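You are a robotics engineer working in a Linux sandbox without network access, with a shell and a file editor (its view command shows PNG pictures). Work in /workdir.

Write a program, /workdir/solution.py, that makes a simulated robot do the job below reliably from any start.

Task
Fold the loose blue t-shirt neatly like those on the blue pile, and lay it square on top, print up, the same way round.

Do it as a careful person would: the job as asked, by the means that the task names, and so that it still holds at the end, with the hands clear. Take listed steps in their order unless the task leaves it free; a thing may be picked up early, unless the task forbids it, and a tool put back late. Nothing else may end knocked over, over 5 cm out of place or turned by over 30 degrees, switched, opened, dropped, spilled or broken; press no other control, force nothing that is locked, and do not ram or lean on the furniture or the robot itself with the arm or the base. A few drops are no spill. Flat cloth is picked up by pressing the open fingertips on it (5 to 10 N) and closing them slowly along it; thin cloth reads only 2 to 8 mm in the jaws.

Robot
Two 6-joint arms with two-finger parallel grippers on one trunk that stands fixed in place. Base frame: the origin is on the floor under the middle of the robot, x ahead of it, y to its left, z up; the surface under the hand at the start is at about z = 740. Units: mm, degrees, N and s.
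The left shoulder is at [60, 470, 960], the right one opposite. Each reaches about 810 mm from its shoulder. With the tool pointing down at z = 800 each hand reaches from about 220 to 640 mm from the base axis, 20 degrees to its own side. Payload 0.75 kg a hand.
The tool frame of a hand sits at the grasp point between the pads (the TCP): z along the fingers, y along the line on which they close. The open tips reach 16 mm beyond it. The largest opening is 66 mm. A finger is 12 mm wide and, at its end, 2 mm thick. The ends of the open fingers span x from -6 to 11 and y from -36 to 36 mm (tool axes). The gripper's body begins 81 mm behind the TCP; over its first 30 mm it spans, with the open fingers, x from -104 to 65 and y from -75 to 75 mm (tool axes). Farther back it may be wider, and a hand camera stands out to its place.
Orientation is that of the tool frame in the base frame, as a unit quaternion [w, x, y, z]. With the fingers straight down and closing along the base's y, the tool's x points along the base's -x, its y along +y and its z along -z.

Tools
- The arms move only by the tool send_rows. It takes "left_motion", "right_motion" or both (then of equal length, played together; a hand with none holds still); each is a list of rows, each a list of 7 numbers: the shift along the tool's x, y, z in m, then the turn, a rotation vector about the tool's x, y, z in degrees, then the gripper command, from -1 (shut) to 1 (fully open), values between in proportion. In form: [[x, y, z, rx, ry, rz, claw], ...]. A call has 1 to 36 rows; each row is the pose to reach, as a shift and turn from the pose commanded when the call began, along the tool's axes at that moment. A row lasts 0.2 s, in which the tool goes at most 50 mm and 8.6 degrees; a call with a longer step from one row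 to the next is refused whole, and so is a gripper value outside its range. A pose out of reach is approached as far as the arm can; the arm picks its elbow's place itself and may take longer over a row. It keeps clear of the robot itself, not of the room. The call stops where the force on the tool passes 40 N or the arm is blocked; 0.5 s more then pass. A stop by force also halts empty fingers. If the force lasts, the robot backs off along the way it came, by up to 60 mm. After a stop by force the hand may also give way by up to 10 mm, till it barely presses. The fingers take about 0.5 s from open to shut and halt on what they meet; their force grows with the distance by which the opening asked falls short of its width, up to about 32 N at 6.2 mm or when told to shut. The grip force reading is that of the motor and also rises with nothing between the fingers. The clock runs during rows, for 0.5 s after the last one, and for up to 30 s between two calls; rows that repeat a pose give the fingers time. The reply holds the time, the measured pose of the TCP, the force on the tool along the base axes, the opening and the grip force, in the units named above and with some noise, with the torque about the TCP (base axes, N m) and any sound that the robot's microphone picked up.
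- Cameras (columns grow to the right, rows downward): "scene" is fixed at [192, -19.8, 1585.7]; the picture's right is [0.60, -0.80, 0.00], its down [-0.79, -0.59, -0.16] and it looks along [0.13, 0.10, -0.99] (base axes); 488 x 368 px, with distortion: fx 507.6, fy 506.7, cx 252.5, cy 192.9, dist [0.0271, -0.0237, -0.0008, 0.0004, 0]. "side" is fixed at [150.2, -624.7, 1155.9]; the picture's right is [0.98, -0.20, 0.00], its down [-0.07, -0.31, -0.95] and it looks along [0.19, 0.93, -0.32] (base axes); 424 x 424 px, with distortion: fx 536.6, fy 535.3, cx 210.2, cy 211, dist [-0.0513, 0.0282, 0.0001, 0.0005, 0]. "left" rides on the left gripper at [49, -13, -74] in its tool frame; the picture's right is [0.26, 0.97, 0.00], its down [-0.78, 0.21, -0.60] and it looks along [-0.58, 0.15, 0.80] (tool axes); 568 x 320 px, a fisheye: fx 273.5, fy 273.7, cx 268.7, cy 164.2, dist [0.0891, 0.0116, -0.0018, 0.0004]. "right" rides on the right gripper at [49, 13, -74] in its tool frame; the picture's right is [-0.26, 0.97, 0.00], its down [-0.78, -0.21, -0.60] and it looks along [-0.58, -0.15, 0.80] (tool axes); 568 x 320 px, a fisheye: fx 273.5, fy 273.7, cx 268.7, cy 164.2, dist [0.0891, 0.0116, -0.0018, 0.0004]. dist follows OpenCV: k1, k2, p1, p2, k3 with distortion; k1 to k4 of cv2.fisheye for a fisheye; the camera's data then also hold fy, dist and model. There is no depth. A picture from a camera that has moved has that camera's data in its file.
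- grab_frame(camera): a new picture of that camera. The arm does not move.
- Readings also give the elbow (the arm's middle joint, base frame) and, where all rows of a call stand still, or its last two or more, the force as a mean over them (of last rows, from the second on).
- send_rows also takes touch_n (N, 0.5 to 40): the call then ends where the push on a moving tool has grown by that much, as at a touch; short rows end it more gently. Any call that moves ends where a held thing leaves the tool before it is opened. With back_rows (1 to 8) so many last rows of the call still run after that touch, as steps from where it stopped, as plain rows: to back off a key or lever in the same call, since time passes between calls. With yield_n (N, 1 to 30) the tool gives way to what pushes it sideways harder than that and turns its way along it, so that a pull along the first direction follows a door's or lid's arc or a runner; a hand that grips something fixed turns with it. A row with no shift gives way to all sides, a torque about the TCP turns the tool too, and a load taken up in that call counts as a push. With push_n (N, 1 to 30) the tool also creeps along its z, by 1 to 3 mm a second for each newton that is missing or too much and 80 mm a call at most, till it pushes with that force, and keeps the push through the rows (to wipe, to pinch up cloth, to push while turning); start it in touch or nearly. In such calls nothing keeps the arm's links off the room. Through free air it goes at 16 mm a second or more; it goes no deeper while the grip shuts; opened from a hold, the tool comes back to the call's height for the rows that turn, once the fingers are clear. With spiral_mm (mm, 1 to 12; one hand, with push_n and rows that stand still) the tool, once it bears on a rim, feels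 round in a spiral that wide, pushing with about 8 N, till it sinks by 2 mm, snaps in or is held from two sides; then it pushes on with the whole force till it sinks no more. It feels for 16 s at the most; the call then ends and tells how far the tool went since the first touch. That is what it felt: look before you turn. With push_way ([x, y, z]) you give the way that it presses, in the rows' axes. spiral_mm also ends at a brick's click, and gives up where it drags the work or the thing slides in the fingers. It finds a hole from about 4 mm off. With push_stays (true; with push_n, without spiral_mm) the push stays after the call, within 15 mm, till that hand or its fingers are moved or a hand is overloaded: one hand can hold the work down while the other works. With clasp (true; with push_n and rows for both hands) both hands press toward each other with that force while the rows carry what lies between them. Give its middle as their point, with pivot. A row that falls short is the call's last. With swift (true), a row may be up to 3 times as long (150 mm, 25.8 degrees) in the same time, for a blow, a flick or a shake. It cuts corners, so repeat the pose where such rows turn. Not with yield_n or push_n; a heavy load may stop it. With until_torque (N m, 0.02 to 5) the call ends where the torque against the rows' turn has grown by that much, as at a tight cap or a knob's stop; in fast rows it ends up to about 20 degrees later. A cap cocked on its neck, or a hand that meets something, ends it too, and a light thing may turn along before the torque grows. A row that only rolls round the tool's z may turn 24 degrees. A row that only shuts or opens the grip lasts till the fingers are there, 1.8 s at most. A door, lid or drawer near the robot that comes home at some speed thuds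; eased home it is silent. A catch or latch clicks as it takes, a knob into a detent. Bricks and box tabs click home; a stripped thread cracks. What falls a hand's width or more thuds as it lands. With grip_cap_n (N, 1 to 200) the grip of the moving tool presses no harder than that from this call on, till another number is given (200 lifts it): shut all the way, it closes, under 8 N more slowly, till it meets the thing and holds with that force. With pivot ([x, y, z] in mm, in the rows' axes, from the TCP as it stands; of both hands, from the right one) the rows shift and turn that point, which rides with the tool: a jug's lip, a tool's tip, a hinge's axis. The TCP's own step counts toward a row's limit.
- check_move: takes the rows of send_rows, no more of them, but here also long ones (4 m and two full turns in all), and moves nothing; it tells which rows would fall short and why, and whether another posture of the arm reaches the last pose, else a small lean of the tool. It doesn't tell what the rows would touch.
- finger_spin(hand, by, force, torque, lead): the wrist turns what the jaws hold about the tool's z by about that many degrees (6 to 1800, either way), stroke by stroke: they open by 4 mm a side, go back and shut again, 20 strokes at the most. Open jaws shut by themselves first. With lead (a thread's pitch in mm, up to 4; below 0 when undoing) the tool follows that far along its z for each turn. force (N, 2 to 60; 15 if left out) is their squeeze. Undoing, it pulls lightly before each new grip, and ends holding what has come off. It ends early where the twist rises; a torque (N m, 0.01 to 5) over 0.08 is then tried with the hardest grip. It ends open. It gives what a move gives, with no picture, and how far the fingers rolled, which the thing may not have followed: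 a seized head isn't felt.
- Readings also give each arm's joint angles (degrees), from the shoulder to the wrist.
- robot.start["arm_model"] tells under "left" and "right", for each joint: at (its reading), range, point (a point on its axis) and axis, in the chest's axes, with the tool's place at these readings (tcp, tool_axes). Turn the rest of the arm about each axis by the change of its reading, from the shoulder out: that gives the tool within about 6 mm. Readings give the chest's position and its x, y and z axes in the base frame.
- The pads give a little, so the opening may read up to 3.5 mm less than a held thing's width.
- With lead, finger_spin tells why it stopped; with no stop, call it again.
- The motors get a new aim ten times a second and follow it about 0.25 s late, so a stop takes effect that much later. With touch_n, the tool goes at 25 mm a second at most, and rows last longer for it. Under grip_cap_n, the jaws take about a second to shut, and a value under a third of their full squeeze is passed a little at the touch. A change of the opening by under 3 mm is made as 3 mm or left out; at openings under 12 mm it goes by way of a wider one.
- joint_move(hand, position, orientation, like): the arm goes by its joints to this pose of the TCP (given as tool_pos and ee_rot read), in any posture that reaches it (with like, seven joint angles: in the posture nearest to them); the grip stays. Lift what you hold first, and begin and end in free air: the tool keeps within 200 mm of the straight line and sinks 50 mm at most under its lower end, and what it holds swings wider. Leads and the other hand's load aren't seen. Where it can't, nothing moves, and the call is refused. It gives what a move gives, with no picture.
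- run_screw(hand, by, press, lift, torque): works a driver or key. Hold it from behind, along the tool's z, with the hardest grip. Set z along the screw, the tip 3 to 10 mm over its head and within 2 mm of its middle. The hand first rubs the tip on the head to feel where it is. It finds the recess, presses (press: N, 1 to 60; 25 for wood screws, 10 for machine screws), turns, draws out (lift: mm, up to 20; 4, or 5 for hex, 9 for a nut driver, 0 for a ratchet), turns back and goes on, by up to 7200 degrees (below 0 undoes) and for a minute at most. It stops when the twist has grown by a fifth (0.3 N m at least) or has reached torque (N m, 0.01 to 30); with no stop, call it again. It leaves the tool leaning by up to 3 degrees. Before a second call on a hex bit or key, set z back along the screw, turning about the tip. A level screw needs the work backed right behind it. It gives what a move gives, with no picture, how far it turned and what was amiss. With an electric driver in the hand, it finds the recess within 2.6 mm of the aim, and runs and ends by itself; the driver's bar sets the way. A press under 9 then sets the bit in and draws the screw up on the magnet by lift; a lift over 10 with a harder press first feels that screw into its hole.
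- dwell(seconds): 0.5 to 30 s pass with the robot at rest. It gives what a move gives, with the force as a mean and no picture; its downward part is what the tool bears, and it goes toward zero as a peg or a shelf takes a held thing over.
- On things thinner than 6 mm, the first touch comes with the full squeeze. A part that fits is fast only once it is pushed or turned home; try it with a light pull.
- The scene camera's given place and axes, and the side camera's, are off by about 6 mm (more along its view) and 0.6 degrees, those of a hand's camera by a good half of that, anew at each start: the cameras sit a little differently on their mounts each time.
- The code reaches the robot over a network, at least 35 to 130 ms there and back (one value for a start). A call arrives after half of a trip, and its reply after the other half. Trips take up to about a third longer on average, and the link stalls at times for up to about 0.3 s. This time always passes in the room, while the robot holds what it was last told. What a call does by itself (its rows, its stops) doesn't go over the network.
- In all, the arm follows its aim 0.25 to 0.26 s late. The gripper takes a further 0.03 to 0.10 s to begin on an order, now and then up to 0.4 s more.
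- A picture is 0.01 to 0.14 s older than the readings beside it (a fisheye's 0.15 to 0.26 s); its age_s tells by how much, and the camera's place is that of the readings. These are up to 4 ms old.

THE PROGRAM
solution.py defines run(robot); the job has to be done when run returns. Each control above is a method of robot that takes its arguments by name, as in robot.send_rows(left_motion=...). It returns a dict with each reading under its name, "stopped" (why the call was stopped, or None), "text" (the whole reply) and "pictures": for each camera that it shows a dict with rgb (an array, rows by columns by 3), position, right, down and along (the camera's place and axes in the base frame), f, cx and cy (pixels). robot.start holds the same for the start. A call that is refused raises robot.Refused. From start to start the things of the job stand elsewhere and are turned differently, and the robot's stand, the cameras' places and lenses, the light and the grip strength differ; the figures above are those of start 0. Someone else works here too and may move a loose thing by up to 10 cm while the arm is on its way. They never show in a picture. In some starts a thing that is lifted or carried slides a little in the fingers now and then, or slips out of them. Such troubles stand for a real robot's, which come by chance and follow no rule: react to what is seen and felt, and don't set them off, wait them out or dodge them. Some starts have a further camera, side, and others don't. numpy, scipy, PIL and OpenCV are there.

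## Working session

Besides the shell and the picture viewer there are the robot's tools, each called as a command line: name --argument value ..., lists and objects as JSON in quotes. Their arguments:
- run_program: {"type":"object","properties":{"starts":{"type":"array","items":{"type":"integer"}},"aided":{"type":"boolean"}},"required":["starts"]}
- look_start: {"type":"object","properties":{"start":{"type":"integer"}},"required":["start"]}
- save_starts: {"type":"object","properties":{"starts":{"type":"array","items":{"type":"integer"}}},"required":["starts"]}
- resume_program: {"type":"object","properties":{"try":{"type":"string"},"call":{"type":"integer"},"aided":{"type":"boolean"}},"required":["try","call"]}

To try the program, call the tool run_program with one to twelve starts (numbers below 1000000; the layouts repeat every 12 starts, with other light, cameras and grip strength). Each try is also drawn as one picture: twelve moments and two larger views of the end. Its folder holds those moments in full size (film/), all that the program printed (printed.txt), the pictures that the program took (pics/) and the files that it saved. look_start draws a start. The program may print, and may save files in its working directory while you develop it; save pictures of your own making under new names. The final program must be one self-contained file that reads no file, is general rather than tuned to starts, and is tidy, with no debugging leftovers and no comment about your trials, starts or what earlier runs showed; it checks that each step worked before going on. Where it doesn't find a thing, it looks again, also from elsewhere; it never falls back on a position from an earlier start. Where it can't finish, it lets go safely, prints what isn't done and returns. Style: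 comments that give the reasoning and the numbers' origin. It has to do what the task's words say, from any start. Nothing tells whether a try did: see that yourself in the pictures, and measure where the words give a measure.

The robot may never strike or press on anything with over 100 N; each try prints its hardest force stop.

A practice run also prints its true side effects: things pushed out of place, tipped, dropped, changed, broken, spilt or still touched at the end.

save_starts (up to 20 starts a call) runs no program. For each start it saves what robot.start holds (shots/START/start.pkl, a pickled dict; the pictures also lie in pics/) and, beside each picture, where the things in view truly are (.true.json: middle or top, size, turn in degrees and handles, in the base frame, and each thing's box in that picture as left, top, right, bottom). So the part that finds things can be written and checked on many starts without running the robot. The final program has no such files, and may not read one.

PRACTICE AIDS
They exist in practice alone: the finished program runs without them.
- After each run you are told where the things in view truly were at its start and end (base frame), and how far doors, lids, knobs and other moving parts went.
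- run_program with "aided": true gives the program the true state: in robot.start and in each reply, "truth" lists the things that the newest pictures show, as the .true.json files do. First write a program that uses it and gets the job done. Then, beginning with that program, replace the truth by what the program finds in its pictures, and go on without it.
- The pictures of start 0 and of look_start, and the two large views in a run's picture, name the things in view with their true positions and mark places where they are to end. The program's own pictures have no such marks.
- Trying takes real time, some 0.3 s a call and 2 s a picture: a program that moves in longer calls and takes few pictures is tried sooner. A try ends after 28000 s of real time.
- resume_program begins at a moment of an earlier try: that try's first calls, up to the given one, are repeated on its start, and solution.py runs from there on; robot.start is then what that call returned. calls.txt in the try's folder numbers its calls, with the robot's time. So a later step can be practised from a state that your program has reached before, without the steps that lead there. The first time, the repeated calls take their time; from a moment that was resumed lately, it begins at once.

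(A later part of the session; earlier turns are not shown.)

```bash
cd /workdir; cat src/a_base.py src/c_grip.py
```

```text
"""Folds the loose t-shirt like those on the pile, and lays it square on top of them.

The shirt lies face down with its hem toward the robot. Each side is turned in by its cuff, and
both hands lay the collar end over the hem, which brings the print up. Only the left hand reaches
the pile, and a folded shirt falls open if one hand lifts it. So that hand tows it: first round on
the table, to head like the pile, then up onto the pile, and last square with the pile's edges.

Cloth is only ever pulled, since it buckles when pushed. Lengths are in mm, angles in degrees.
"""
import re

import cv2
import numpy as np
from scipy import ndimage
from scipy.spatial.transform import Rotation as Rot

HANDS = ('left', 'right')
SIDE = {'left': 1, 'right': -1}
TABLE = 740.0           # its height in the base frame
CLOTH = TABLE + 4       # top of the flat shirt: two layers of 2 mm


class Trouble(Exception):
    """A step did not work; the text says which."""


# ---------------------------------------------------------------- geometry

def unit(angle):
    return np.array([np.cos(np.radians(angle)), np.sin(np.radians(angle)), 0.0])


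def bearing(v):
    return float(np.degrees(np.arctan2(v[1], v[0])))


class Frame:
    """Axes on the table: a runs along the heading, l to the left of it."""

    def __init__(self, origin, heading):
        self.origin = np.array([origin[0], origin[1], 0.0])
        self.heading = float(heading)
        self.axes = np.array([unit(heading), unit(heading + 90), [0, 0, 1]])

    def __call__(self, a, l, z=0.0):
        return self.origin + np.stack(np.broadcast_arrays(a, l, z), -1) @ self.axes

    def local(self, points):
        return (np.asarray(points)[..., :2] - self.origin[:2]) @ self.axes[:2, :2].T

    def moved(self, a, l, turn=0.0):
        return Frame(self(a, l), self.heading + turn)

    def shifted(self, by):
        return Frame(self.origin[:2] + by[:2], self.heading)


# -------------------------------------------------------------------- arms

SHOULDER = {h: np.array([60.0, 470.0 * SIDE[h], 960.0]) for h in HANDS}
TIP = np.array([2.0, 0.0, 16.0])    # middle of the fingertips, tool axes
CAMERA = np.array([49.0, -13.0, -74.0]) - TIP       # the left hand's camera, from there
# Corners of the gripper's body, camera and fingers, tool axes.
HULL = np.array([(x, y, -81) for x in (-37, 25) for y in (-73, 73)]
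                + [(61, y, z) for y in (-25, 25) for z in (-62, -86)] + [(-104, y, -81) for y in (-20, 20)]
                + [(x, y, -55) for x in (-25, 25) for y in (-37, 37)]
                + [(0, y, 16) for y in (-20, 20)], float)
SHORTFALL = re.compile(r'(left|right) hand out of reach.*?row (\d+).*?short by ([\d.]+) mm and ([\d.]+)')


def posture(azimuth, tilt=0.0):
    """Fingers down, leaning by tilt toward azimuth and closing level across it."""
    return Rot.from_euler('ZY', [azimuth, 180 - tilt], degrees=True)


def tilt_of(rot):
    return np.degrees(np.arccos(np.clip(-rot.apply([0, 0, 1])[2], -1, 1)))


def in_reach(hand, tip, rot, spare=0.0):
    """The wrist lies 216 mm behind the tips, on two links of 303 mm.

    The shoulder joint ends with the upper arm 9 degrees above level; 2 more are kept.
    """
    wrist = tip - rot.apply([2, 0, 216]) - SHOULDER[hand]
    far = np.linalg.norm(wrist) + spare
    return far <= 594 and np.degrees(np.arccos(far / 606) + np.arcsin(wrist[2] / far)) >= 11


def reached(hand, tip, rot, spare):
    """The pose nearest to this one that is in reach: it leans out first, then falls short.

    At 48 degrees the hand's camera comes down to the level of the tips.
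    """
    out = bearing(tip - SHOULDER[hand])
    while not in_reach(hand, tip, rot, spare if tilt_of(rot) < 40 else 0):
        if tilt_of(rot) < 48:
            rot = Rot.from_rotvec(unit(out - 90) * np.radians(0.5)) * rot
        else:
            tip = tip - unit(out)
    return tip, rot


def level_posture(hand, tip, azimuth, least=0, spare=6):
    """Posture in which both fingertips meet the table at tip, or None if there is none."""
    for tilt in range(least, 43, 2):
        if in_reach(hand, np.r_[tip[:2], TABLE - 10], posture(azimuth, tilt), spare):
            return posture(azimuth, tilt)
    return None


def base_gap(hand, tip, rot):
    """Room between the hand and the robot's base plate (x < 175, z < 830) or the round foot under its shoulder."""
    points = tip + rot.apply(HULL - TIP)
    foot = np.linalg.norm(np.c_[points[:, :2] - SHOULDER[hand][:2], (points[:, 2] - 865).clip(0)], axis=1) - 95
    return np.minimum(np.maximum(points[:, 0] - 175, points[:, 2] - 830), foot).min()


def pose(hand, tip, rot, opening=0, spare=0):
    """The nearest pose that is in reach and keeps the 13 mm from the base that the robot asks for."""
    for _ in range(3):
        while base_gap(hand, tip, rot) < 13:
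            tip = tip + [1, 0, 0]
        tip, rot = reached(hand, tip, rot, spare)
    return tip, rot, opening


def claw(opening):
    return -1.0 if opening <= 0 else min(1.0, opening / 33 - 1)


class Arms:
    """Moves the fingertips through absolute poses: (place, rotation, opening in mm)."""

    def __init__(self, robot):
        self.robot = robot
        self.last = robot.start
        self.goal = {h: (self.tip(h), self.rot(h), 66) for h in HANDS}
        self.scene_error = np.zeros(3)      # where the hands find things, less where the scene camera shows them

    def rot(self, hand):
        w, x, y, z = self.last[hand + '_ee_rot']
        return Rot.from_quat([x, y, z, w])

    def tip(self, hand):
        return np.array(self.last[hand + '_tool_pos']) + self.rot(hand).apply(TIP)

    def lag(self, hand):
        """How far the soft arm rests from its command."""
        return self.tip(hand) - self.goal[hand][0]

    def width(self, hand):
        return self.last[hand + '_gripper_width']

    def press(self, hand):
        return self.last[hand + '_contact_force'][2]

    def picture(self, camera):
        reply = self.robot.grab_frame(camera=camera)
        dev_picture(reply)  #DEV
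        picture = reply['pictures'][camera]
        return dict(picture, position=picture['position'] + self.scene_error) if camera == 'scene' else picture

    def nudge(self, hand, by=(0, 0, 0), opening=None):
        tip, rot, old = self.goal[hand]
        return tip + by, rot, old if opening is None else opening

    def play(self, paths, **options):
        """Runs the hands' lists of poses together, cut into rows of lawful length."""
        count = max(len(path) for path in paths.values())
        rows, at = {h: [] for h in paths}, {h: self.goal[h] for h in paths}
        for i in range(count):
            to = {h: path[min(i, len(path) - 1)] for h, path in paths.items()}
            turns = {h: (to[h][1] * at[h][1].inv()).as_rotvec() for h in paths}
            # A row may go 50 mm and 8.6 degrees. In a turn the TCP goes up to 3 mm farther than the tips.
            parts = 1 + int(max(max(np.linalg.norm(to[h][0] - at[h][0]) / 46,
                                    np.degrees(np.linalg.norm(turns[h])) / 8.4) for h in paths))
            for h in paths:
                rows[h] += [(at[h][0] + (to[h][0] - at[h][0]) * u, Rot.from_rotvec(turns[h] * u) * at[h][1], to[h][2])
                            for u in np.arange(1, parts + 1) / parts]
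            at = to
        done = self.send({h: rows[h][:36] for h in paths}, options)
        if any(rows[h][done:] for h in paths):
            self.play({h: rows[h][done:] for h in paths}, **options)

    def send(self, rows, options):
        """One call. Gives how many rows were run, since a row that falls short is a call's last."""
        motions = {}
        for h, poses in rows.items():
            tip0, rot0, _ = self.goal[h]
            back, tcp0 = rot0.inv(), tip0 - rot0.apply(TIP)
            motions[h + '_motion'] = [[*(back.apply(tip - rot.apply(TIP) - tcp0) / 1000).tolist(),
                                       *(back * rot).as_rotvec(degrees=True).tolist(), claw(opening)]
                                      for tip, rot, opening in poses]
        self.last = self.robot.send_rows(**motions, **options)
        if self.last['stopped']: log('STOPPED', self.last['stopped'], self.last['text'].replace('\n', ' ; ')[:900])  #DEV
        short = SHORTFALL.findall(self.last['text'])
        if short: log('SHORT', [l for l in self.last['text'].split('\n') if 'out of reach' in l], {h: (p[-1][0].round(), tilt_of(p[-1][1]).round()) for h, p in rows.items()})  #DEV
        done = min([int(row) for _, row, _, _ in short] + [len(poses) for poses in rows.values()])
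        for h, poses in rows.items():
            self.goal[h] = poses[done - 1]
        # Rows count from the pose commanded. After a shortfall or a stop, that is about where the hand is.
        for h, _, millimetres, degrees in short:
            tip, rot, opening = self.goal[h]
            self.goal[h] = (self.tip(h) if float(millimetres) > 5 else tip,
                            self.rot(h) if float(degrees) > 1 else rot, opening)
        if self.last['stopped']:
            for h in rows:
                self.rebase(h)
            raise Trouble('a move was stopped: ' + self.last['stopped'])
        return done

    def rebase(self, hand):
        self.goal[hand] = self.tip(hand), self.rot(hand), self.goal[hand][2]

    def park(self, hands=HANDS):
        """High up and aside, where the hands hide nothing of the shirt from the scene camera."""
        self.play({h: [(np.array([300.0, 540.0 * SIDE[h], 995.0]), posture(-50 * SIDE[h]), self.goal[h][2])]
                   for h in hands})
        # Here a hand rests within 9 mm and 2 degrees of its command. More is left over from a stop.
        for h in hands:
            if np.linalg.norm(self.lag(h)) > 10 or (self.rot(h) * self.goal[h][1].inv()).magnitude() > np.radians(2.5):
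                log('REBASE', h, self.lag(h).round(), np.degrees((self.rot(h) * self.goal[h][1].inv()).magnitude()))  #DEV
                self.rebase(h)

    def clear(self):
        """Lets go of everything, lifts the hands straight off the cloth and parks them."""
        low = [h for h in HANDS if self.tip(h)[2] < 900]
        if low:
            let_go(self, low, 44)
        self.park()


def let_go(arms, hands, opening, lift=90, away=None):
    """Opens and lifts the hands. One that presses is eased first, or its opening fingers would snag.

    The finger on the cloth would push up a ridge as it opens, so a hand that has laid cloth down
    moves away from it meanwhile, by the vector given: a little more than that finger's stroke.
    """
    # Each step is a share of the way away, a height and an opening.
    if away:
        steps = [(0, 0, 16), (0.3, 0, 16), (0.6, 0, (16 + opening) / 2), (0.9, 4, opening)]
    else:
        steps, away = [(0, 0, opening)], dict.fromkeys(hands, 0)
    steps = [(0, 0, None), *steps, (1, 20, opening), (1, lift, opening)]
    ease = {h: np.clip(arms.lag(h)[2] - 5, 0, 15) for h in hands}
    arms.play({h: [pose(h, *arms.nudge(h, u * away[h] + np.array([0, 0, ease[h] + up]), width))
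                   for u, up, width in steps] for h in hands})

# ---------------------------------------------------------------- gripping

class Spot:
    """A place at the cloth's edge, and how a hand stands over it.

    The joints' readings are off by a centimetre or two at the tips, differently in each posture.
    The hand's camera shares that error, so a close-up of the spot gives the frame in which this
    hand, in this posture, truly meets it.

    The jaws close across the outline at its point edge, one finger bite millimetres on the cloth.
    The tips meet something at the height top, and the outline lies at the height z. The hand leans
    by least degrees or more, and hovers higher by thick. It is rolled by roll degrees so that the
    outer finger reaches the table beside thick cloth. A straight edge tells only the offset across it.
    """

    def __init__(self, hand, outline, frame, edge, azimuth, opening, bite,
                 top=CLOTH, z=TABLE + 2, least=0, thick=0, roll=1, straight=False):
        self.hand, self.outline, self.frame, self.edge = hand, outline, frame, np.array(edge, float)
        self.azimuth, self.opening, self.top, self.z = azimuth, opening, top, z
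        self.least, self.thick, self.roll, self.straight = least, thick, roll, straight
        across = unit(azimuth + 90)[:2]
        self.inward = across * np.sign(across @ (outline.mean(axis=0) - self.edge))
        self.at = self.edge + (bite - opening / 2) * self.inward
        self.rot, self.lag, self.rise, self.got = None, np.zeros(3), 0.0, None

    def place(self, z=0.0):
        return self.frame(*self.at, z)

    def stand(self, spare=4):
        """Chooses the posture. Far out, the hand turns toward its arm's line, along which it can lean."""
        if self.rot is not None and in_reach(self.hand, self.place(TABLE - 10), self.rot):
            return
        wish = self.frame.heading + self.azimuth
        toward = np.sign(bearing(self.place() - SHOULDER[self.hand]) - wish)
        options = [(turn, level_posture(self.hand, self.place(), wish + toward * turn, self.least, spare))
                   for turn in range(0, 36, 5)]
        options = [(turn + tilt_of(rot), turn, rot) for turn, rot in options if rot is not None]
        if not options:
            raise Trouble('a place to grip is out of reach')
        _, turn, self.rot = min(options, key=lambda option: option[0])
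        self.azimuth += toward * turn

    def above(self, heights):
        self.stand()
        rot = Rot.from_rotvec(unit(self.frame.heading + bearing(self.inward) - 90) * np.radians(self.roll)) * self.rot
        levels = [self.top + self.rise + up + self.thick * (up > 20) for up in heights]
        return [pose(self.hand, self.place(z) - self.lag, rot, self.opening) for z in levels]

    def look(self, arms):
        """Moves the frame to where the hand's camera sees the outline. Gives how far that was."""
        frame, fit = match(arms.picture(self.hand), self.outline, self.frame, self.edge, 80, 36,
                           range(-12, 13, 2), 1, z=self.z + self.rise, focus=40)
        shift = frame(*self.edge) - self.frame(*self.edge)
        if self.straight:
            inward = self.inward @ self.frame.axes[:2]
            shift = inward * (inward @ shift)
        log('  look', self.hand, shift[:2].round(), round(frame.heading - self.frame.heading), round(fit, 2), 'lag', arms.lag(self.hand).round(), 'tilt', tilt_of(self.rot).round(), 'az', self.azimuth, 'rise', round(self.rise))  #DEV
        if fit < 0.7:
            raise Trouble('the cloth is not where it was seen')
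        self.frame = self.frame.shifted(shift)
        return np.linalg.norm(shift)


def sight(arms, spot, approach):
    """Hovers over the spot until its place, as this hand reads it, has settled."""
    for _ in range(3):
        arms.play({spot.hand: spot.above(approach)})
        if spot.look(arms) < 14:
            break
        approach = approach[-1:]
    return spot.frame(*spot.edge)


def softness(hand, tip):
    """How many millimetres the arm gives for each newton. That grows with the square of its stretch."""
    return np.clip(np.linalg.norm((tip - SHOULDER[hand])[:2]) / 530, 0.48, 1.05) ** 2


def press_down(arms, hands, force):
    """Lowers the hands until they read that force.

    Friction alone can read nearly as much. So the arm must also have given by 8 mm, or the reading
    have grown by 7 N on the way down; failing both, it must come to 6 N more.
    """
    first = {h: arms.press(h) for h in hands}
    for _ in range(14):
        log('   press', [(h[0], round(float(softness(h, arms.tip(h))), 2), round(arms.tip(h)[2], 1), round(arms.lag(h)[2], 1), arms.press(h)) for h in hands])  #DEV
        borne = {h: arms.lag(h)[2] > 8 or arms.press(h) > first[h] + 7 for h in hands}
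        short = {h: force - arms.press(h) for h in hands}
        short = {h: n for h, n in short.items() if n > (1.5 if borne[h] else -6) and arms.lag(h)[2] < 18}
        if not short:
            return
        arms.play({h: [pose(h, *arms.nudge(h, (0, 0, -softness(h, arms.tip(h)) * np.clip(n, 3.5, 7))))]
                   for h, n in short.items()})


def easing(arms, hand):
    """How far to raise a pressing hand before it shuts: the tips' friction adds twice the push to the force read."""
    soft = softness(hand, arms.tip(hand))
    return np.clip(min(min(soft, 0.6) * (arms.press(hand) - 13), arms.lag(hand)[2] - 8 * soft), 0, 4)


def back_off(arms, spots):
    """On the way up a hand trails its command by as much as 20 mm, so it is sent well above the cloth."""
    let_go(arms, [s.hand for s in spots], spots[0].opening, 55 + spots[0].thick)


def touch(arms, spots, force, within, approach):
    """Sets the open tips on the spots, by the hands' cameras.

    The camera looks at a slant, so a wrong height puts the cloth in a wrong place. The look from
    above is therefore checked by one taken in touch, where the height is known.
    """
    arms.play({s.hand: s.above(approach) for s in spots})
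    for s in spots:
        if s.look(arms) > 30:       # nearly as far as one look searches
            sight(arms, s, approach[-1:])
        # Pressing makes the tips skid about 2 mm away from the shoulder.
        s.lag = arms.lag(s.hand) * [1, 1, 0] + 2 * unit(bearing(s.place() - SHOULDER[s.hand]))
    for slack in (1, 1.3, 2, 3):
        arms.play({s.hand: s.above((22, 12, 3, -7 * softness(s.hand, s.place()))) for s in spots})
        press_down(arms, [s.hand for s in spots], force)
        show(arms, 'down', [s.hand for s in spots])  #DEV
        again = []
        for s in spots:
            s.rise, s.lag = arms.tip(s.hand)[2] - s.top, arms.lag(s.hand) * [1, 1, 0]
            if not s.thick:
                s.look(arms)
            miss = (s.above([0])[0][0] - arms.goal[s.hand][0])[:2]
            log('  miss', s.hand, miss.round())  #DEV
            if np.linalg.norm(miss) > within * slack:
                again.append(s)
        spots = again
        if not spots:
            return
        back_off(arms, spots)
    raise Trouble('the cloth could not be aimed at')


def pinch(arms, spots, within=6, thinnest=1.0, give=0):
    """Presses the open tips on the spots and shuts them; a hand that got nothing tries again.

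    The tips are set within so many millimetres of their places, and move inward by give as they shut.
    """
    approach, stops = (90, 50, 24), 0
    for force in (12, 13, 14, 14):      # as read; some of it is the joints' friction
        touch(arms, spots, force, within, approach)
        approach = (24,)
        for s in spots:
            s.got = s.frame.local(arms.tip(s.hand))
        ease = {s.hand: easing(arms, s.hand) + 3 * stops for s in spots}
        try:
            # The give takes two rows, to keep pace with the fingers.
            arms.play({s.hand: [arms.nudge(s.hand, np.r_[u * give * s.inward, ease[s.hand]] @ s.frame.axes, 0)
                                for u in ((0.5, 1) if give else (0,))] for s in spots}, grip_cap_n=25)
            # A row that also moves does not wait for the fingers.
            if give or any(ease.values()):
                arms.play({s.hand: [arms.goal[s.hand]] * 4 for s in spots})
        except Trouble:
            log('STOP in shut')  #DEV
            # A fingertip has snagged, and the stop has halted the fingers: begin again.
            back_off(arms, spots)
            stops += 1
            continue
        show(arms, 'shut', [s.hand for s in spots])  #DEV
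        # Empty jaws read 0; one fold of this cloth reads more than 1 mm.
        spots = [s for s in spots if arms.width(s.hand) < thinnest]
        if not spots:
            return
        log('MISS', [s.hand for s in spots])  #DEV
        # A hand is truly rolled by up to 6 degrees from its reading, so one finger may have hovered.
        # Shutting draws the hand toward the other one, which bore the load.
        for s in spots:
            drawn_in = (s.frame.local(arms.tip(s.hand)) - s.got) @ s.inward - give
            s.at, s.roll = s.at + 3 * s.inward, s.roll + (5 if drawn_in > 0 else -5)
        back_off(arms, spots)
    raise Trouble('the cloth could not be pinched')


def unmoved(arms, outline, frame, within, z=TABLE + 2):
    """Checks that nobody has shifted the shirt since it was seen in frame. The hands may hide most of it."""
    middle = (outline[:, 0].max() / 2, 0)
    now, fit = match(arms.picture('scene'), outline, frame, middle, middle[0] + 100, 110, (-8, -4, 0, 4, 8), 4, z)
    log('unmoved', (now(*middle) - frame(*middle))[:2].round(), round(fit, 2))  #DEV
    if fit > 0.85 and np.linalg.norm(now(*middle) - frame(*middle)) > within:
        raise Trouble('the shirt was moved')
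```

```bash
cd /workdir; cat src/d_fold.py
```

```text
# ----------------------------------------------------------------- folding

# Half the width at the hem and at the shoulder. The shirts on the pile are 189 mm wide; towing fans the
# halves out by a few millimetres, and the sleeves make the shoulder end spread again after the fold.
HALF_WIDTHS = np.array([88, 81])
SHOULDER_AT = 424       # from the hem to where a side fold meets the shoulder
SHIFTED = 120           # how far to search, since someone may move the shirt by 100 mm
LEAD = 6                # the tow onto the pile shifts the upper half on the lower, so it is laid this far to the left
# The way of the shoulder corners in the half fold, as distance from the hem and height. A higher arc
# lets the sleeves swing out, and a lower one drags the lower half along. It ends 50 mm short.
HALF_FOLD = np.array([(400, 12), (398, 60), (390, 105), (340, 114), (200, 110), (139, 105),
                      (114, 92), (96, 60), (86, 30)], float)
# Cloth grips cloth better than the table, so the upper half is lifted off the lower before it is moved on.
# Each step is a share of the move, a give toward the fold that keeps the cloth slack, and a height.
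HOP = [(0, 8, 30), (0, 20, 62), (0.5, 22, 68), (1, 24, 62), (1, 8, 30), (1, 0, 0)]


def hand_on(side):
    return 'left' if side > 0 else 'right'


def dragged(frame, held, pull, spread, middle=240):
    """Where cloth gets to when its point held is pulled along: a plate with even friction.

    The middle of its weight lies so far along its axis, and the weight a mean of spread from there.
    """
    for _ in range(6):
        arm, step = frame(*held) - frame(middle, 0), pull / 6
        turn = np.degrees(np.cross(arm, step)[2] / (spread ** 2 + arm @ arm))
        frame = Frame(frame(*held) + step, frame.heading + turn).moved(-held[0], -held[1])
    return frame


def drag(arms, hand, pull, turn):
    tip, rot, _ = arms.goal[hand]
    arms.play({hand: [pose(hand, tip + pull * u, Rot.from_euler('z', turn * u, degrees=True) * rot)
                      for u in np.linspace(0, 1, 3 + int(np.linalg.norm(pull) / 15))]})


def mirror(point, line):
    """Where point gets to by a fold along the line through two points."""
    across = unit(bearing(line[1] - line[0]) + 90)[:2]
    return point - 2 * across * (across @ (point - line[0]))


def side_fold(widths, side):
    return np.c_[(0, SHOULDER_AT), side * widths]


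def fold_side(arms, frame, outline, side, widths, centre):
    """Turns one side over the back by its cuff; the rest of that side follows like a page.

    widths are those to be left at the hem and at the shoulder. With centre, the shirt is first
    pulled by that cuff to the middle between the arms.
    """
    hand = hand_on(side)
    # Across the cuff, one finger 11 mm off the cloth and one 23 mm on it. More stays curled up.
    cuff = Spot(hand, SHIRT, frame, (315, 237.5 * side), 28 * side, 34, 23)
    pinch(arms, [cuff])
    unmoved(arms, outline, frame, 14)
    held, offset = cuff.got + 17 * cuff.inward, cuff.frame.origin - frame.origin
    arms.play({hand: [pose(hand, cuff.frame(*cuff.got, CLOTH + cuff.rise + 10), cuff.rot)]})
    pull = np.array([0, -frame(SHOULDER_AT, 0)[1] / 1.1, 0])    # the shirt turns a little as it comes
    if centre and side * pull[1] > 15:
        log('pull', pull.round())  #DEV
        goal = dragged(frame, held, pull, 155)
        drag(arms, hand, pull, goal.heading - frame.heading)
        frame = locate(arms.picture('scene'), outline, goal, 60)
        truth('pulled')  #DEV

    # The cloth needs 14 mm to turn up into the jaws, and the fold is laid 13 mm wide. An arc only 32 mm high,
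    # ending 7 mm toward the collar, keeps the side taut, so that the fold rolls right down to the hem.
    # The cuff is let go 18 mm up, clear of the layers under it, and the second one a sleeve's thickness higher.
    start, begun = arms.goal[hand][0], bearing(arms.goal[hand][1].apply([-1, 0, 0]))
    end = mirror(held, side_fold(widths, side)) + (7, (14 + 13) * side)
    end = frame(*end, CLOTH + cuff.rise + 18 + 4 * centre) + offset
    arms.play({hand: [pose(hand, start + (end - start) * (1 - np.cos(u * np.pi)) / 2 + [0, 0, 32 * np.sin(u * np.pi)],
                           posture(begun + (frame.heading - 28 * side - begun) * u))
                      for u in np.linspace(0, 1, 17)]})

    # A fold can be drawn in but not pushed out. That is why it is laid wide, and now drawn in by sight.
    for tries in range(3):
        show(arms, 'end', [hand])  #DEV
        picture = arms.picture('scene')
        frame = locate(picture, outline, frame, 30, skip=side)
        truth('hold%d' % centre)  #DEV
        a, width = edge_beyond(picture, frame.moved(0, 0, 90 * side), (50, 220), -side * np.arange(20, 400))
        lies = line_through(-side * a, width, (0, SHOULDER_AT), widths)
        pull = mirror(held, side_fold(np.minimum(lies, widths), side)) - mirror(held, side_fold(lies, side))
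        log('  lies', lies.round(), 'wish', np.round(widths), 'pull', pull.round(), [(int(-side * a[i]), int(width[i])) for i in range(0, len(a), 50)])  #DEV
        if (lies - widths).max() < 6 or tries == 2:
            break
        drag(arms, hand, pull @ frame.axes[:2] * min(1, 25 / np.linalg.norm(pull)), 0)
    let_go(arms, [hand], 34)
    arms.park([hand])
    # The hands' errors are their own, so the mean of both cuffs' offsets is that of the scene camera.
    learnt = offset / 2 if centre else offset
    arms.scene_error += learnt
    return frame.shifted(learnt), lies


def one_side_folded(side, widths):
    """The outline with that side folded in, to these widths from the hem to the shoulder."""
    return np.r_[np.c_[np.linspace(0, SHOULDER_AT, len(widths)), widths], SHIRT[5:]] * [1, side]


def fold_first_side(arms):
    # The search spans all the table on which both hands can work.
    frame, _ = find(arms, SHIRT, Frame((220, 0), 0), 200, 48)
    # A hand reaches across the shirt only if it lies toward that hand's side.
    side = 1 if frame(330, 0)[1] > 0 else -1
    return side, *fold_side(arms, frame, SHIRT, side, HALF_WIDTHS, False)


def fold_second_side(arms, side, frame, lies):
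    """Folds the side opposite to this one, so far that the two together leave the right width."""
    outline = one_side_folded(side, lies)
    frame, picture = find(arms, outline, frame, SHIFTED)
    frame = locate(picture, SHIRT, frame, 9, 2, skip=side)
    rim = silhouette(picture, outline, frame)
    first = np.array([side_at(rim, side, a) for a in (40, 200, 360)])
    log('first', first.round())  #DEV
    truth('first')  #DEV
    widths = np.clip(2 * HALF_WIDTHS - first[[0, 2]], HALF_WIDTHS - (5, 2), HALF_WIDTHS + 4)
    return fold_side(arms, frame, one_side_folded(side, first), -side, widths, True)[0]


def find_strip(arms, frame):
    """The frame of the shirt with both sides folded (origin at the middle of the hem), and its rim."""
    frame, picture = find(arms, STRIP, frame, SHIFTED, z=TABLE + 8)
    for _ in range(2):
        rim = silhouette(picture, STRIP, frame)
        frame = centred(frame, rim, (70, 360)).moved(near_end(rim), 0)
    rim = silhouette(picture, STRIP, frame)
    log('strip', frame.origin[:2].round(), round(frame.heading, 1), 'len', rim[:, 0].max().round(),  #DEV
        'w', [round(side_at(rim, 1, a) + side_at(rim, -1, a)) for a in (35, 120, 220, 300, 380)], 'off', round(off_station(frame, 0), 1))  #DEV
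    return frame, rim


def off_station(frame, spare, margin=0):
    """By how many millimetres the strip misses the place where both hands can fold it in half.

    Leaning as far as it may, a hand reaches 712 mm from its shoulder, of which 24 are kept for
    its error. At the hem it must keep off the base plate.
    """
    far = max(np.linalg.norm((frame(410, 80 * SIDE[h]) - SHOULDER[h])[:2]) for h in HANDS) - 688 + margin
    near = 175 - min(frame(0, l)[0] for l in (-80, 80))
    return np.linalg.norm(np.maximum([far + spare, near + spare, 3 * (abs(frame.heading) - 9) + spare], 0))


def draw_back(arms, frame, margin):
    """Pulls the strip by a corner of the hem until its far end is in reach. Pushed cloth would buckle."""
    frame, rim = find_strip(arms, frame)
    truth('second')  #DEV
    for _ in range(3):
        if off_station(frame, 0, margin) < 2:
            break
        # Of the pulls that lead away from the cloth, the shortest that leaves 9 mm to spare.
        plans = [(side, length * unit(frame.heading + side * slant)) for side in (1, -1)
                 for length in range(10, 130, 5) for slant in range(90, 201, 10)]
        side, pull = min(plans, key=lambda plan: 0.1 * np.linalg.norm(plan[1])
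                         + off_station(dragged(frame, (35, 80 * plan[0]), plan[1], 125), 9, margin))
        goal, width = dragged(frame, (35, 80 * side), pull, 125), side_at(rim, side, 35)
        if off_station(goal, 0, margin) > off_station(frame, 0, margin) - 2:
            break
        log('pull', side, pull.round(), 'to', goal.origin.round(), round(goal.heading))  #DEV
        corner = Spot(hand_on(side), rim, frame, (35, width * side), -180 * side, 36, 24,
                      z=TABLE + 6, least=16, roll=2, straight=True)
        pinch(arms, [corner], within=9)
        arms.play({corner.hand: [pose(corner.hand, corner.frame(*corner.got, CLOTH + corner.rise + 10), corner.rot)]})
        drag(arms, corner.hand, pull, goal.heading - frame.heading)
        let_go(arms, [corner.hand], 36)
        arms.park([corner.hand])
        frame, rim = find_strip(arms, goal)
    truth('drawn')  #DEV
    return frame, rim


def upper_half(arms, frame):
    """The frame of the fold, and how far each held corner has still to go toward the hem."""
    picture = arms.picture('scene')
    truth('land')  #DEV
    # The round fold stands out most 15 mm up. The rainbow before it has colours like the table's.
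    l, ends = edge_beyond(picture, frame, (150, 320), np.arange(-75, 76), TABLE + 15, last=True)
    l, ends = l[ends > ends.max(initial=0) - 25], ends[ends > ends.max(initial=0) - 25]
    ends = line_through(l, ends, (40, -40), np.full(2, np.median(ends) if len(l) else 240))
    fold = frame.moved(ends.mean(), 0, 180)
    # The hem gets hidden, so the rainbow tells the upper half's length.
    mark = rainbow(picture, fold, TABLE + 28, [0]).origin[0]
    log('  fold', ends.round(1), len(l), 'hem', round(mark))  #DEV
    # At 63 mm from the fold, the shoulders just cover the hem. The fold rolls half as far as the corners go.
    return fold, np.clip(2 * (63 - mark + ends - ends.mean()), 0, 70)


def misalignment(arms, frame, rim):
    """How far the held corners lie to the left of their place over the hem, which may have swung aside.

    Each side of the hem shows to the scene camera and to the hand over it, unless an arm or the upper half hides it.
    """
    scene, tips, swung = arms.picture('scene'), {h: frame.local(arms.tip(h)) for h in HANDS}, []
    for h, side in SIDE.items():
        for picture, lanes, z in ((scene, np.arange(32, 70), TABLE + 8),
                                  (arms.picture(h), tips[h][0] + np.arange(-35, 20), TABLE + 5)):
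            _, edge = edge_beyond(picture, frame.moved(0, 0, 90 * side), (45, 150), -side * lanes, z)
            if len(edge) > 5:
                swung.append(side * (np.median(edge) - side_at(rim, side, 45)))
    log('  swung', np.round(swung), 'tips', np.round([tips[h][1] for h in HANDS]))  #DEV
    # One such measure is good to about 7 mm, and a stray one must not outweigh the others.
    swing = np.clip(swung, -20, 20).mean() if swung else 0
    return np.clip((tips['left'][1] + tips['right'][1]) / 2 - swing - LEAD, -20, 20)


def take_corners(arms, frame):
    """Pinches both shoulder corners. If that fails they may lie farther out than they look, and are drawn nearer."""
    for margin in (4, 18, 30):
        frame, rim = draw_back(arms, frame, margin)
        # Along each corner's diagonal, and deep enough to take the folded-in shoulder too: four layers in all.
        corners = [Spot(hand_on(side), rim, frame, rim[np.argmax(rim @ unit(45 * side)[:2])], -45 * side, 44, 32,
                        top=CLOTH + 4, z=TABLE + 7) for side in (1, -1)]
        log('corners', [s.edge.round() for s in corners])  #DEV
        try:
            # The thick corner curls up round a pressing finger, which blurs the look taken in touch.
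            pinch(arms, corners, within=13, thinnest=1.8)
            return frame, rim, corners
        except Trouble:
            log('TROUBLE', __import__('sys').exc_info()[1])  #DEV
            arms.clear()
    raise Trouble('the shoulder corners could not be taken')


def carry_corner(frame, corner):
    """The poses in which a hand carries its shoulder corner over toward the hem."""
    side, path = SIDE[corner.hand], []
    lengths = np.r_[0, np.cumsum(np.linalg.norm(np.diff(HALF_FOLD, axis=0), axis=1))]
    begin, end = HALF_FOLD[[0, -1], 0]
    taken = corner.frame(*corner.got, corner.top + corner.rise - CLOTH)
    # Each corner lands 9 mm farther in than it was, and flies 6 more inside, so that the shoulders stay slack.
    landing = frame(begin + end - corner.got[0], corner.got[1] + LEAD - 9 * side)
    for length in np.linspace(0, lengths[-1], 24):
        a, up = (np.interp(length, lengths, column) for column in HALF_FOLD.T)
        u = (begin - a) / (begin - end)
        tip = (1 - u) * taken + u * landing + [0, -6 * side * np.sin(u * np.pi), CLOTH + up]
        # Each hand turns as its corner does, and lands leaning inward, which keeps the two apart.
        k = min(u / 0.8, 1)
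        tilt = tilt_of(corner.rot) * (1 - k) + 34 * k + 8 * np.sin(k * np.pi)
        path.append(pose(corner.hand, tip, posture(frame.heading + corner.azimuth * (1 - k) - 128 * side * k, tilt)))
    return path


def fold_in_half(arms, frame):
    """Lays the collar end over the hem, by both shoulder corners, which brings the print up."""
    frame, rim, corners = take_corners(arms, frame)
    unmoved(arms, STRIP, frame, 32, TABLE + 8)
    arms.play({corner.hand: carry_corner(frame, corner) for corner in corners})

    # The strip slides as its end is lifted, so the corners land short and then go on by sight.
    aside = misalignment(arms, frame, rim)
    log('  aside', np.round([aside, aside]))  #DEV
    for tries in range(3):
        show(arms, 'land')  #DEV
        fold, ahead = upper_half(arms, frame)
        if tries == 2 or (tries and ahead.max() < 14):
            break
        arms.play({h: [pose(h, *arms.nudge(h, np.array([give - u * by, -u * aside, up]) @ frame.axes))
                       for u, give, up in HOP] for h, by in zip(HANDS, ahead)})
        aside = 0
    let_go(arms, HANDS, 34, away={h: 22 * unit(frame.heading + 135 * SIDE[h]) for h in HANDS})
    # Up and outward first, so that the hands pass neither over the shirt nor by each other as they turn back.
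    arms.play({h: [pose(h, frame(120, SIDE[h] * 170, CLOTH + 170), posture(frame.heading - 110 * SIDE[h], 36), 34)]
               for h in HANDS})
    arms.park()
    return fold
```

```bash
cd /workdir; cat src/e_lay.py src/f_run.py
```

```text
# ------------------------------------------------------------------ laying

# The frame of a folded shirt has its origin in the middle of the fold and heads for the collar.
FOLDED = mirrored([(0, 94.5), (205, 94.5), (217, 68), (229, 53), (218, 25), (215, 0)])
# The shirts on the pile have rounder corners, and their rims stand out most 8 mm under their tops.
PILE = mirrored([(0, 60), (4, 78), (14, 84), (25, 86), (196, 91), (208, 68), (219, 52), (209, 25), (206, 0)])
PILE_TOP = TABLE + 62       # three shirts of 21 mm
PILE_RIM = PILE_TOP - 8
# Lifted by its side, the shirt's open corner droops, and the pile's wall would tuck it under. So the
# shirt is towed on this much too far out, where that corner hangs past the pile, and drawn back after.
OVERHANG = 52
LAST_DRAW = 34      # so much of that is kept for a second pull, which corrects the first
# Pinching the fold, the hand moves inward by nearly a finger's stroke. The finger on the cloth then stays
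# put, instead of dragging wrinkles into the upper half.
FOLD_GIVE = 19
BALANCE = 102       # from the fold to abreast of the middle of the weight
# The towing tips' height over the pile's top, by their place across it. They rise just before its wall at -95,
# and so high that the hand bears most of the shirt: dragged over that edge, it would draw the pile's top one along.
CLIMB = [(-150, -37), (-130, 10), (-110, 45), (-85, 75), (-55, 105), (-25, 118)]
# From there they sink on an arc round the shirt's trailing side, to a shirt's thickness up; by the way still to go.
SETTLE = [(-70, 118), (-42, 92), (-18, 58), (0, 18)]


def find_packet(arms, frame):
    """The frame and the rim of the folded shirt, which lies about in this frame, and the picture of it."""
    frame, picture = find(arms, FOLDED, frame, SHIFTED, 32, TABLE + 14)
    rim = silhouette(picture, FOLDED, frame, TABLE + 14)
    fold = near_end(rim)
    log('packet', frame.moved(fold, 0).origin[:2].round(), frame.heading, np.ptp(rim, axis=0).round())  #DEV
    return frame.moved(fold, 0), rim - (fold, 0), picture


def find_mark(arms, frame):
    """Checks that the shirt lies folded with its print up. Gives its frame, and the rainbow's place in that."""
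    frame, _, picture = find_packet(arms, frame)
    truth('half')  #DEV
    return frame, rainbow(picture, frame, TABLE + 28).origin[:2]


def find_pile(arms):
    """The frame of the pile's top shirt, to within the few centimetres that a hand's camera is off."""
    # The scene camera seldom sees the pile. These views cover the left hand's reach beside the shirt.
    for place in ((380, 460), (380, 660), (560, 460), (560, 660), (380, 280)):
        for _ in range(3):
            picture = look_down(arms, place)
            guess = Frame(place, 0).moved(-115, 0)
            frame, fit = match(picture, PILE, guess, (115, 0), 260, 180, range(-90, 90, 6), 6, PILE_RIM)
            log('pile?', place, frame(115, 0)[:2].round(), frame.heading, round(fit, 2))  #DEV
            if fit < 0.6 or np.linalg.norm(frame(115, 0)[:2] - place) < 45:
                break
            place = frame(115, 0)[:2]
        frame, fit = match(picture, PILE, frame, (115, 0), 170, 12, np.arange(-6, 6.1), 1.5, PILE_RIM)
        log('pile', frame(115, 0)[:2].round(), frame.heading, round(fit, 2))  #DEV
        truth('pile')  #DEV
        if fit > 0.8:
            # The rainbow stands 55 mm from the fold; the other way round it would lie beyond the middle.
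            if rainbow(picture, frame, PILE_TOP).origin[0] > 100 or abs(frame.heading) > 60:
                raise Trouble('the pile does not head away from the robot, as it must for the left hand')
            return frame
    raise Trouble('the pile was not found')


def gauge_pile(arms, frame):
    """A view from above the bare pile, and the pile's frame in it.

    The camera is a few degrees off, but alike each time in that view. So the shirt is later measured against this.
    """
    for _ in range(3):
        view = frame.moved(135, 12)     # the pile and the shirt's overhang then show between the fingers
        picture = look_down(arms, view.origin, view.heading)
        frame = locate(picture, PILE, frame, SHIFTED, z=PILE_RIM)
        log('gauge', view.local(frame(135, 12)).round(), round(frame.heading - view.heading, 1))  #DEV
        if np.linalg.norm(frame(135, 12) - view.origin) < 18:
            break
    for _ in range(2):
        rim = silhouette(picture, PILE, frame, PILE_RIM)
        frame = centred(frame, rim, (45, 165)).moved(near_end(rim), 0)
    log('seen', freeze(frame))  #DEV
    truth('bare')  #DEV
    return view, frame


def survey_pile(arms, frame):
    """The pile's frame as the left hand reads it in the posture in which it lays the shirt down."""
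    far = Spot('left', PILE, frame, (196, 91), 0, 66, 43, PILE_TOP, PILE_RIM)
    shoulder = sight(arms, far, (120, 70, 30))
    near = Spot('left', PILE, far.frame, (40, 86.5), 0, 66, 43, PILE_TOP, PILE_RIM, straight=True)
    heading = bearing(shoulder - sight(arms, near, (30,))) - bearing(far.edge - near.edge)
    arms.play({'left': near.above([90])})
    log('survey', Frame(shoulder, heading)(-86, -91).round(), round(heading, 1))  #DEV
    return Frame(shoulder, heading).moved(*-far.edge)


def turn_round(arms, frame, pile):
    """Tows the shirt by the middle of its fold to the pile's right, and swings it round there.

    It follows like a trailer whose axle lies 152 mm behind the hand. So the way is planned for that
    axle: a swing to face the goal, a straight run, and a swing to the pile's heading.
    """
    arms.park(['left'])
    frame, rim, _ = find_packet(arms, frame)
    grip = Spot('left', rim, frame, (0, 0), -270, 44, 27, z=TABLE + 12, thick=30, roll=4, straight=True)
    pinch(arms, [grip], within=7, give=FOLD_GIVE)
    unmoved(arms, FOLDED, frame, 36, TABLE + 14)
    # 335 mm from the pile's axis the swinging hand clears it, even if the pile was seen 30 mm off.
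    # From 410 to 560 mm out, the hand keeps off the base plate and in reach.
    drawbar, beside = 152, -335
    axle = drawbar + grip.got[0] + FOLD_GIVE - 8
    start, goal = grip.frame(axle, grip.got[1]), pile(axle + OVERHANG, beside)
    goal[0] = np.clip(goal[0], 410, 560)
    while pile.local(goal)[1] > beside:
        goal[1] -= 2
    # The shirt trails the hand's swing by 8 degrees. Headed farther to the right, its side would be out of reach.
    way, heading = bearing(goal - start), max(pile.heading, -8)
    axles = ([(start, t) for t in np.linspace(frame.heading - 180, way, 8)]
             + [(start + (goal - start) * u, way) for u in np.linspace(0, 1, 10)[1:]]
             + [(goal, t) for t in np.linspace(way, heading + 188, 22)[1:]])
    arms.play({'left': [pose('left', at + drawbar * unit(t) + [0, 0, TABLE + 25], posture(t - 90), spare=35)
                        for at, t in axles]})
    show(arms, 'turned', ['left'])  #DEV
    let_go(arms, ['left'], 40, away={'left': 22 * unit(heading + 188)})
    arms.play({'left': [pose('left', np.r_[goal[:2], TABLE + 190], posture(20), 66)]})
    arms.park(['left'])
    return Frame(goal, heading).moved(-axle, 0)


def take_side(arms, frame, rim):
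    """Pinches both halves at the shirt's left side, abreast of the middle of its weight."""
    # A straight side does not tell the place along it, so the hand first sights the fold's corner.
    corner = Spot('left', rim, frame, (0, side_at(rim, 1, 30)), 0, 44, 26, z=TABLE + 18, thick=30, roll=4)
    sight(arms, corner, (90, 50, 24))
    grip = Spot('left', rim, corner.frame, (BALANCE, side_at(rim, 1, BALANCE)), 0, 66, 56,
                z=TABLE + 12, thick=30, roll=4, straight=True)
    # One half alone reads about 4 mm in the jaws, and would be pulled off the other.
    pinch(arms, [grip], within=7, thinnest=5.5, give=10)
    unmoved(arms, FOLDED, frame, 36, TABLE + 14)
    log('got', grip.got.round(), (grip.frame.origin - frame.origin).round())  #DEV
    return grip


def tow_onto(arms, frame, pile):
    """Tows the shirt by its side up onto the pile. Held so, it has its axle 130 mm behind the hand."""
    frame, rim, _ = find_packet(arms, frame)
    truth('round')  #DEV
    view, seen = gauge_pile(arms, pile)
    pile = survey_pile(arms, seen)
    log('P', pile.origin, pile.heading, 'W', frame.origin, frame.heading)  #DEV
    grip = take_side(arms, frame, rim)
    return tow_held(arms, grip, pile, view, seen)  #DEV
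def tow_held(arms, grip, pile, view, seen):  #DEV
    check('held', arms, grip, pile, view, seen, MARK[0])  #DEV
    drawbar, last = 130, grip.got[1] - 12       # the jaws have gathered this much cloth, which spreads again
    begun, arrive = grip.frame.heading + 90, pile.heading + 90
    start = grip.frame(*grip.got) - drawbar * unit(begun)
    end = pile(grip.got[0] + OVERHANG, last) - drawbar * unit(arrive)
    # The axle runs on a Bezier curve that does its turning early, on the table, and meets the pile square.
    u, span = np.linspace(0, 1, 200)[:, None], np.linalg.norm(end - start)
    axle = ((1 - u) ** 3 * start + 3 * u * (1 - u) ** 2 * (start + 0.2 * span * unit(begun))
            + 3 * u ** 2 * (1 - u) * (end - 0.6 * span * unit(arrive)) + u ** 3 * end)
    travel = np.array([bearing(step) for step in np.gradient(axle, axis=0)])
    tips = axle + drawbar * np.array([unit(t) for t in travel])
    profile = np.array(CLIMB + [(last + l, up) for l, up in SETTLE])
    tips[:, 2] = PILE_TOP + np.interp(pile.local(tips)[:, 1], *profile.T)
    length = np.r_[0, np.cumsum(np.linalg.norm(np.diff(tips, axis=0), axis=1))]
    picks = np.searchsorted(length, np.linspace(0, length[-1] - 1e-6, 2 + int(length[-1] / 34)))
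    if PROBE: picks = probe_tow(arms, pile, grip, tips, travel, picks)  #DEV
    arms.play({'left': [pose('left', tips[i], posture(travel[i] - 90 + grip.azimuth), spare=35) for i in picks]})
    show(arms, 'laid', ['left'])  #DEV
    let_go(arms, ['left'], 40, away={'left': 28 * unit(arrive)})
    return pile, view, seen


def on_pile(arms, view, seen, mark):
    """The shirt's frame in the axes of the pile, which was seen so in this view.

    Blue on blue its fold is hard to see, but its rainbow stands at mark on it, and its sides show against the table.
    """
    picture = look_down(arms, view.origin, view.heading)
    # Towing draws the upper half, and the rainbow with it, 4 mm toward the fold and 8 mm to the left.
    lies = rainbow(picture, seen, PILE_TOP + 28).moved(4 - mark[0], -8 - mark[1])
    log('  print', lies.origin[:2].round(), round(lies.heading))  #DEV
    # A finger hides what lies beyond the pile's far end.
    stations = 45, np.clip(190 - lies.origin[0], 110, 165)
    for _ in range(2):
        rim = silhouette(picture, FOLDED, seen.moved(*lies.origin[:2], lies.heading), PILE_TOP + 10)
        lies = centred(lies, rim, stations)
    if abs(lies(BALANCE, 0)[1]) > 60:
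        raise Trouble('the shirt did not get onto the pile')
    # The towed side lies higher, and so looks 4 mm wider than it is.
    return lies.moved(0, -2)


def misfit(lies):
    """How far the corners of a shirt with this frame, in the pile's axes, are from lying evenly on it."""
    corners = FOLDED[[0, 1, -2, -1]]
    return np.linalg.norm(lies(*corners.T)[:, :2] - corners, axis=1)


def best_draw(lies):
    """The place on the fold to take, and the pull, that leave the shirt squarest. Off the middle, a pull turns it."""
    def end(l, pull):
        return dragged(lies, (18, l), pull, 65, BALANCE)

    # Each pull is made as long as it takes to bring the fold to the pile's; near a corner the grip is less sure.
    plans = [(l, np.array([-lies.origin[0], aside, 0])) for l in range(-55, 41, 5) for aside in range(-30, 31, 6)]
    plans = [(l, pull - (end(l, pull).origin[0], 0, 0)) for l, pull in plans]
    return min(plans, key=lambda plan: (misfit(end(*plan)) ** 2).mean() + (plan[0] / 8) ** 2)


def sight_end(arms, pile):
    """The pile's frame as the left hand reads it in the posture in which it draws, from the near left corner."""
    corner = Spot('left', PILE, pile, (4, 80), 90, 54, 0, PILE_TOP + 5, PILE_RIM, thick=27, roll=4)
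    corner.at = np.array([0, 60.0])
    sight(arms, corner, (90, 50, 24))
    return corner.frame


def draw_fold(arms, pile, lies):
    """Draws the shirt by its fold toward the pile's."""
    l, pull = best_draw(lies)
    # How a pull turns the shirt is sure only to 4 degrees in 50 mm. So a long one stops early, and is aimed anew.
    if lies.origin[0] > LAST_DRAW + 8:
        pull *= 1 - LAST_DRAW / lies.origin[0]
    log('draw', l, pull.round(), 'plan', (lambda f: (f.origin[:2].round(), round(f.heading, 1)))(dragged(lies, (18, l), pull, 65, BALANCE)))  #DEV
    grip = Spot('left', PILE, pile, (0, 45), 90, 44, 0, PILE_TOP + 5, PILE_RIM, thick=27, roll=4, straight=True)
    # The jaws straddle the fold. The towed side lies thicker, which puts the middle of the drag 6 mm to the left.
    grip.at = lies(3, l + 6)[:2]
    # The outer finger is to stand 12 mm within the pile's round edge, on which it would snag.
    grip.at[0] += np.clip(12 + grip.opening / 2 - grip.at[0], 0, 9)
    pinch(arms, [grip], within=7, give=FOLD_GIVE)
    # The jaws have gathered the fold toward the inner finger; of that give, 8 mm are slack.
    way = grip.got + np.linspace((FOLD_GIVE, 0), pull[:2] + (FOLD_GIVE - 8, 0), 6)
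    arms.play({'left': [pose('left', grip.frame(a, l, grip.top + grip.rise + 14), grip.rot) for a, l in way]})
    show(arms, 'drawn', ['left'])  #DEV
    let_go(arms, ['left'], 40, 55, away={'left': -22 * pile.axes[0]})


def draw_square(arms, pile, view, seen, mark):
    """Draws the shirt back until it lies square on the pile."""
    lies = persist(arms, on_pile, view, seen, mark)
    truth('over')  #DEV
    log('over lies', lies.origin[:2].round(), round(lies.heading, 1))  #DEV
    pile = persist(arms, sight_end, pile)
    for _ in range(4):
        if lies.origin[0] < 16:     # with less of the pile bare, the outer finger has nothing to stand on
            break
        try:
            draw_fold(arms, pile, lies)
        except Trouble:
            log('TROUBLE', __import__('sys').exc_info()[1])  #DEV
            arms.clear()
        lies = persist(arms, on_pile, view, seen, mark)
        log('lies', lies.origin[:2].round(), round(lies.heading, 1), misfit(lies).round())  #DEV
        truth('laid')  #DEV
    truth('end')  #DEV
    # Its edges are to lie within 25 mm of the pile's.
    if np.abs(lies(*FOLDED.T)[:, :2] - FOLDED).max() > 25:
        raise Trouble('the shirt does not lie square on the pile')


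# ----------------------------------------------------------------- the job

def persist(arms, step, *known):
    """Each step begins by looking, and checks what it sees. So after trouble it can let go and begin again."""
    for tries in range(3):
        try:
            return step(arms, *known)
        except Trouble:
            trouble = __import__('sys').exc_info()[1]  #DEV
            log('TROUBLE', step.__name__, trouble)  #DEV
            if tries == 2:
                raise
            arms.clear()


def run(robot):
    robot = count(robot)  #DEV
    arms = Arms(robot)
    undone = 'folded and laid on the pile'
    try:
        arms.park()
        side, frame, lies = persist(arms, fold_first_side)
        frame = persist(arms, fold_second_side, side, frame, lies)
        frame = persist(arms, fold_in_half, frame)
        frame, mark = persist(arms, find_mark, frame)
        MARK[0] = mark  #DEV
        undone = 'laid on the pile'
        pile = persist(arms, find_pile)
        frame = persist(arms, turn_round, frame, pile)
        check('tow', arms, frame, pile, mark)  #DEV
        pile, view, seen = persist(arms, tow_onto, frame, pile)
        undone = 'laid square with the pile'
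        check('square', arms, pile, view, seen, mark)  #DEV
        draw_square(arms, pile, view, seen, mark)
    except (Trouble, robot.Refused) as trouble:
        print(f'The shirt is not {undone}: {trouble}')
    try:
        arms.clear()
    except (Trouble, robot.Refused) as trouble:
        print(f'The hands are not parked: {trouble}')
```

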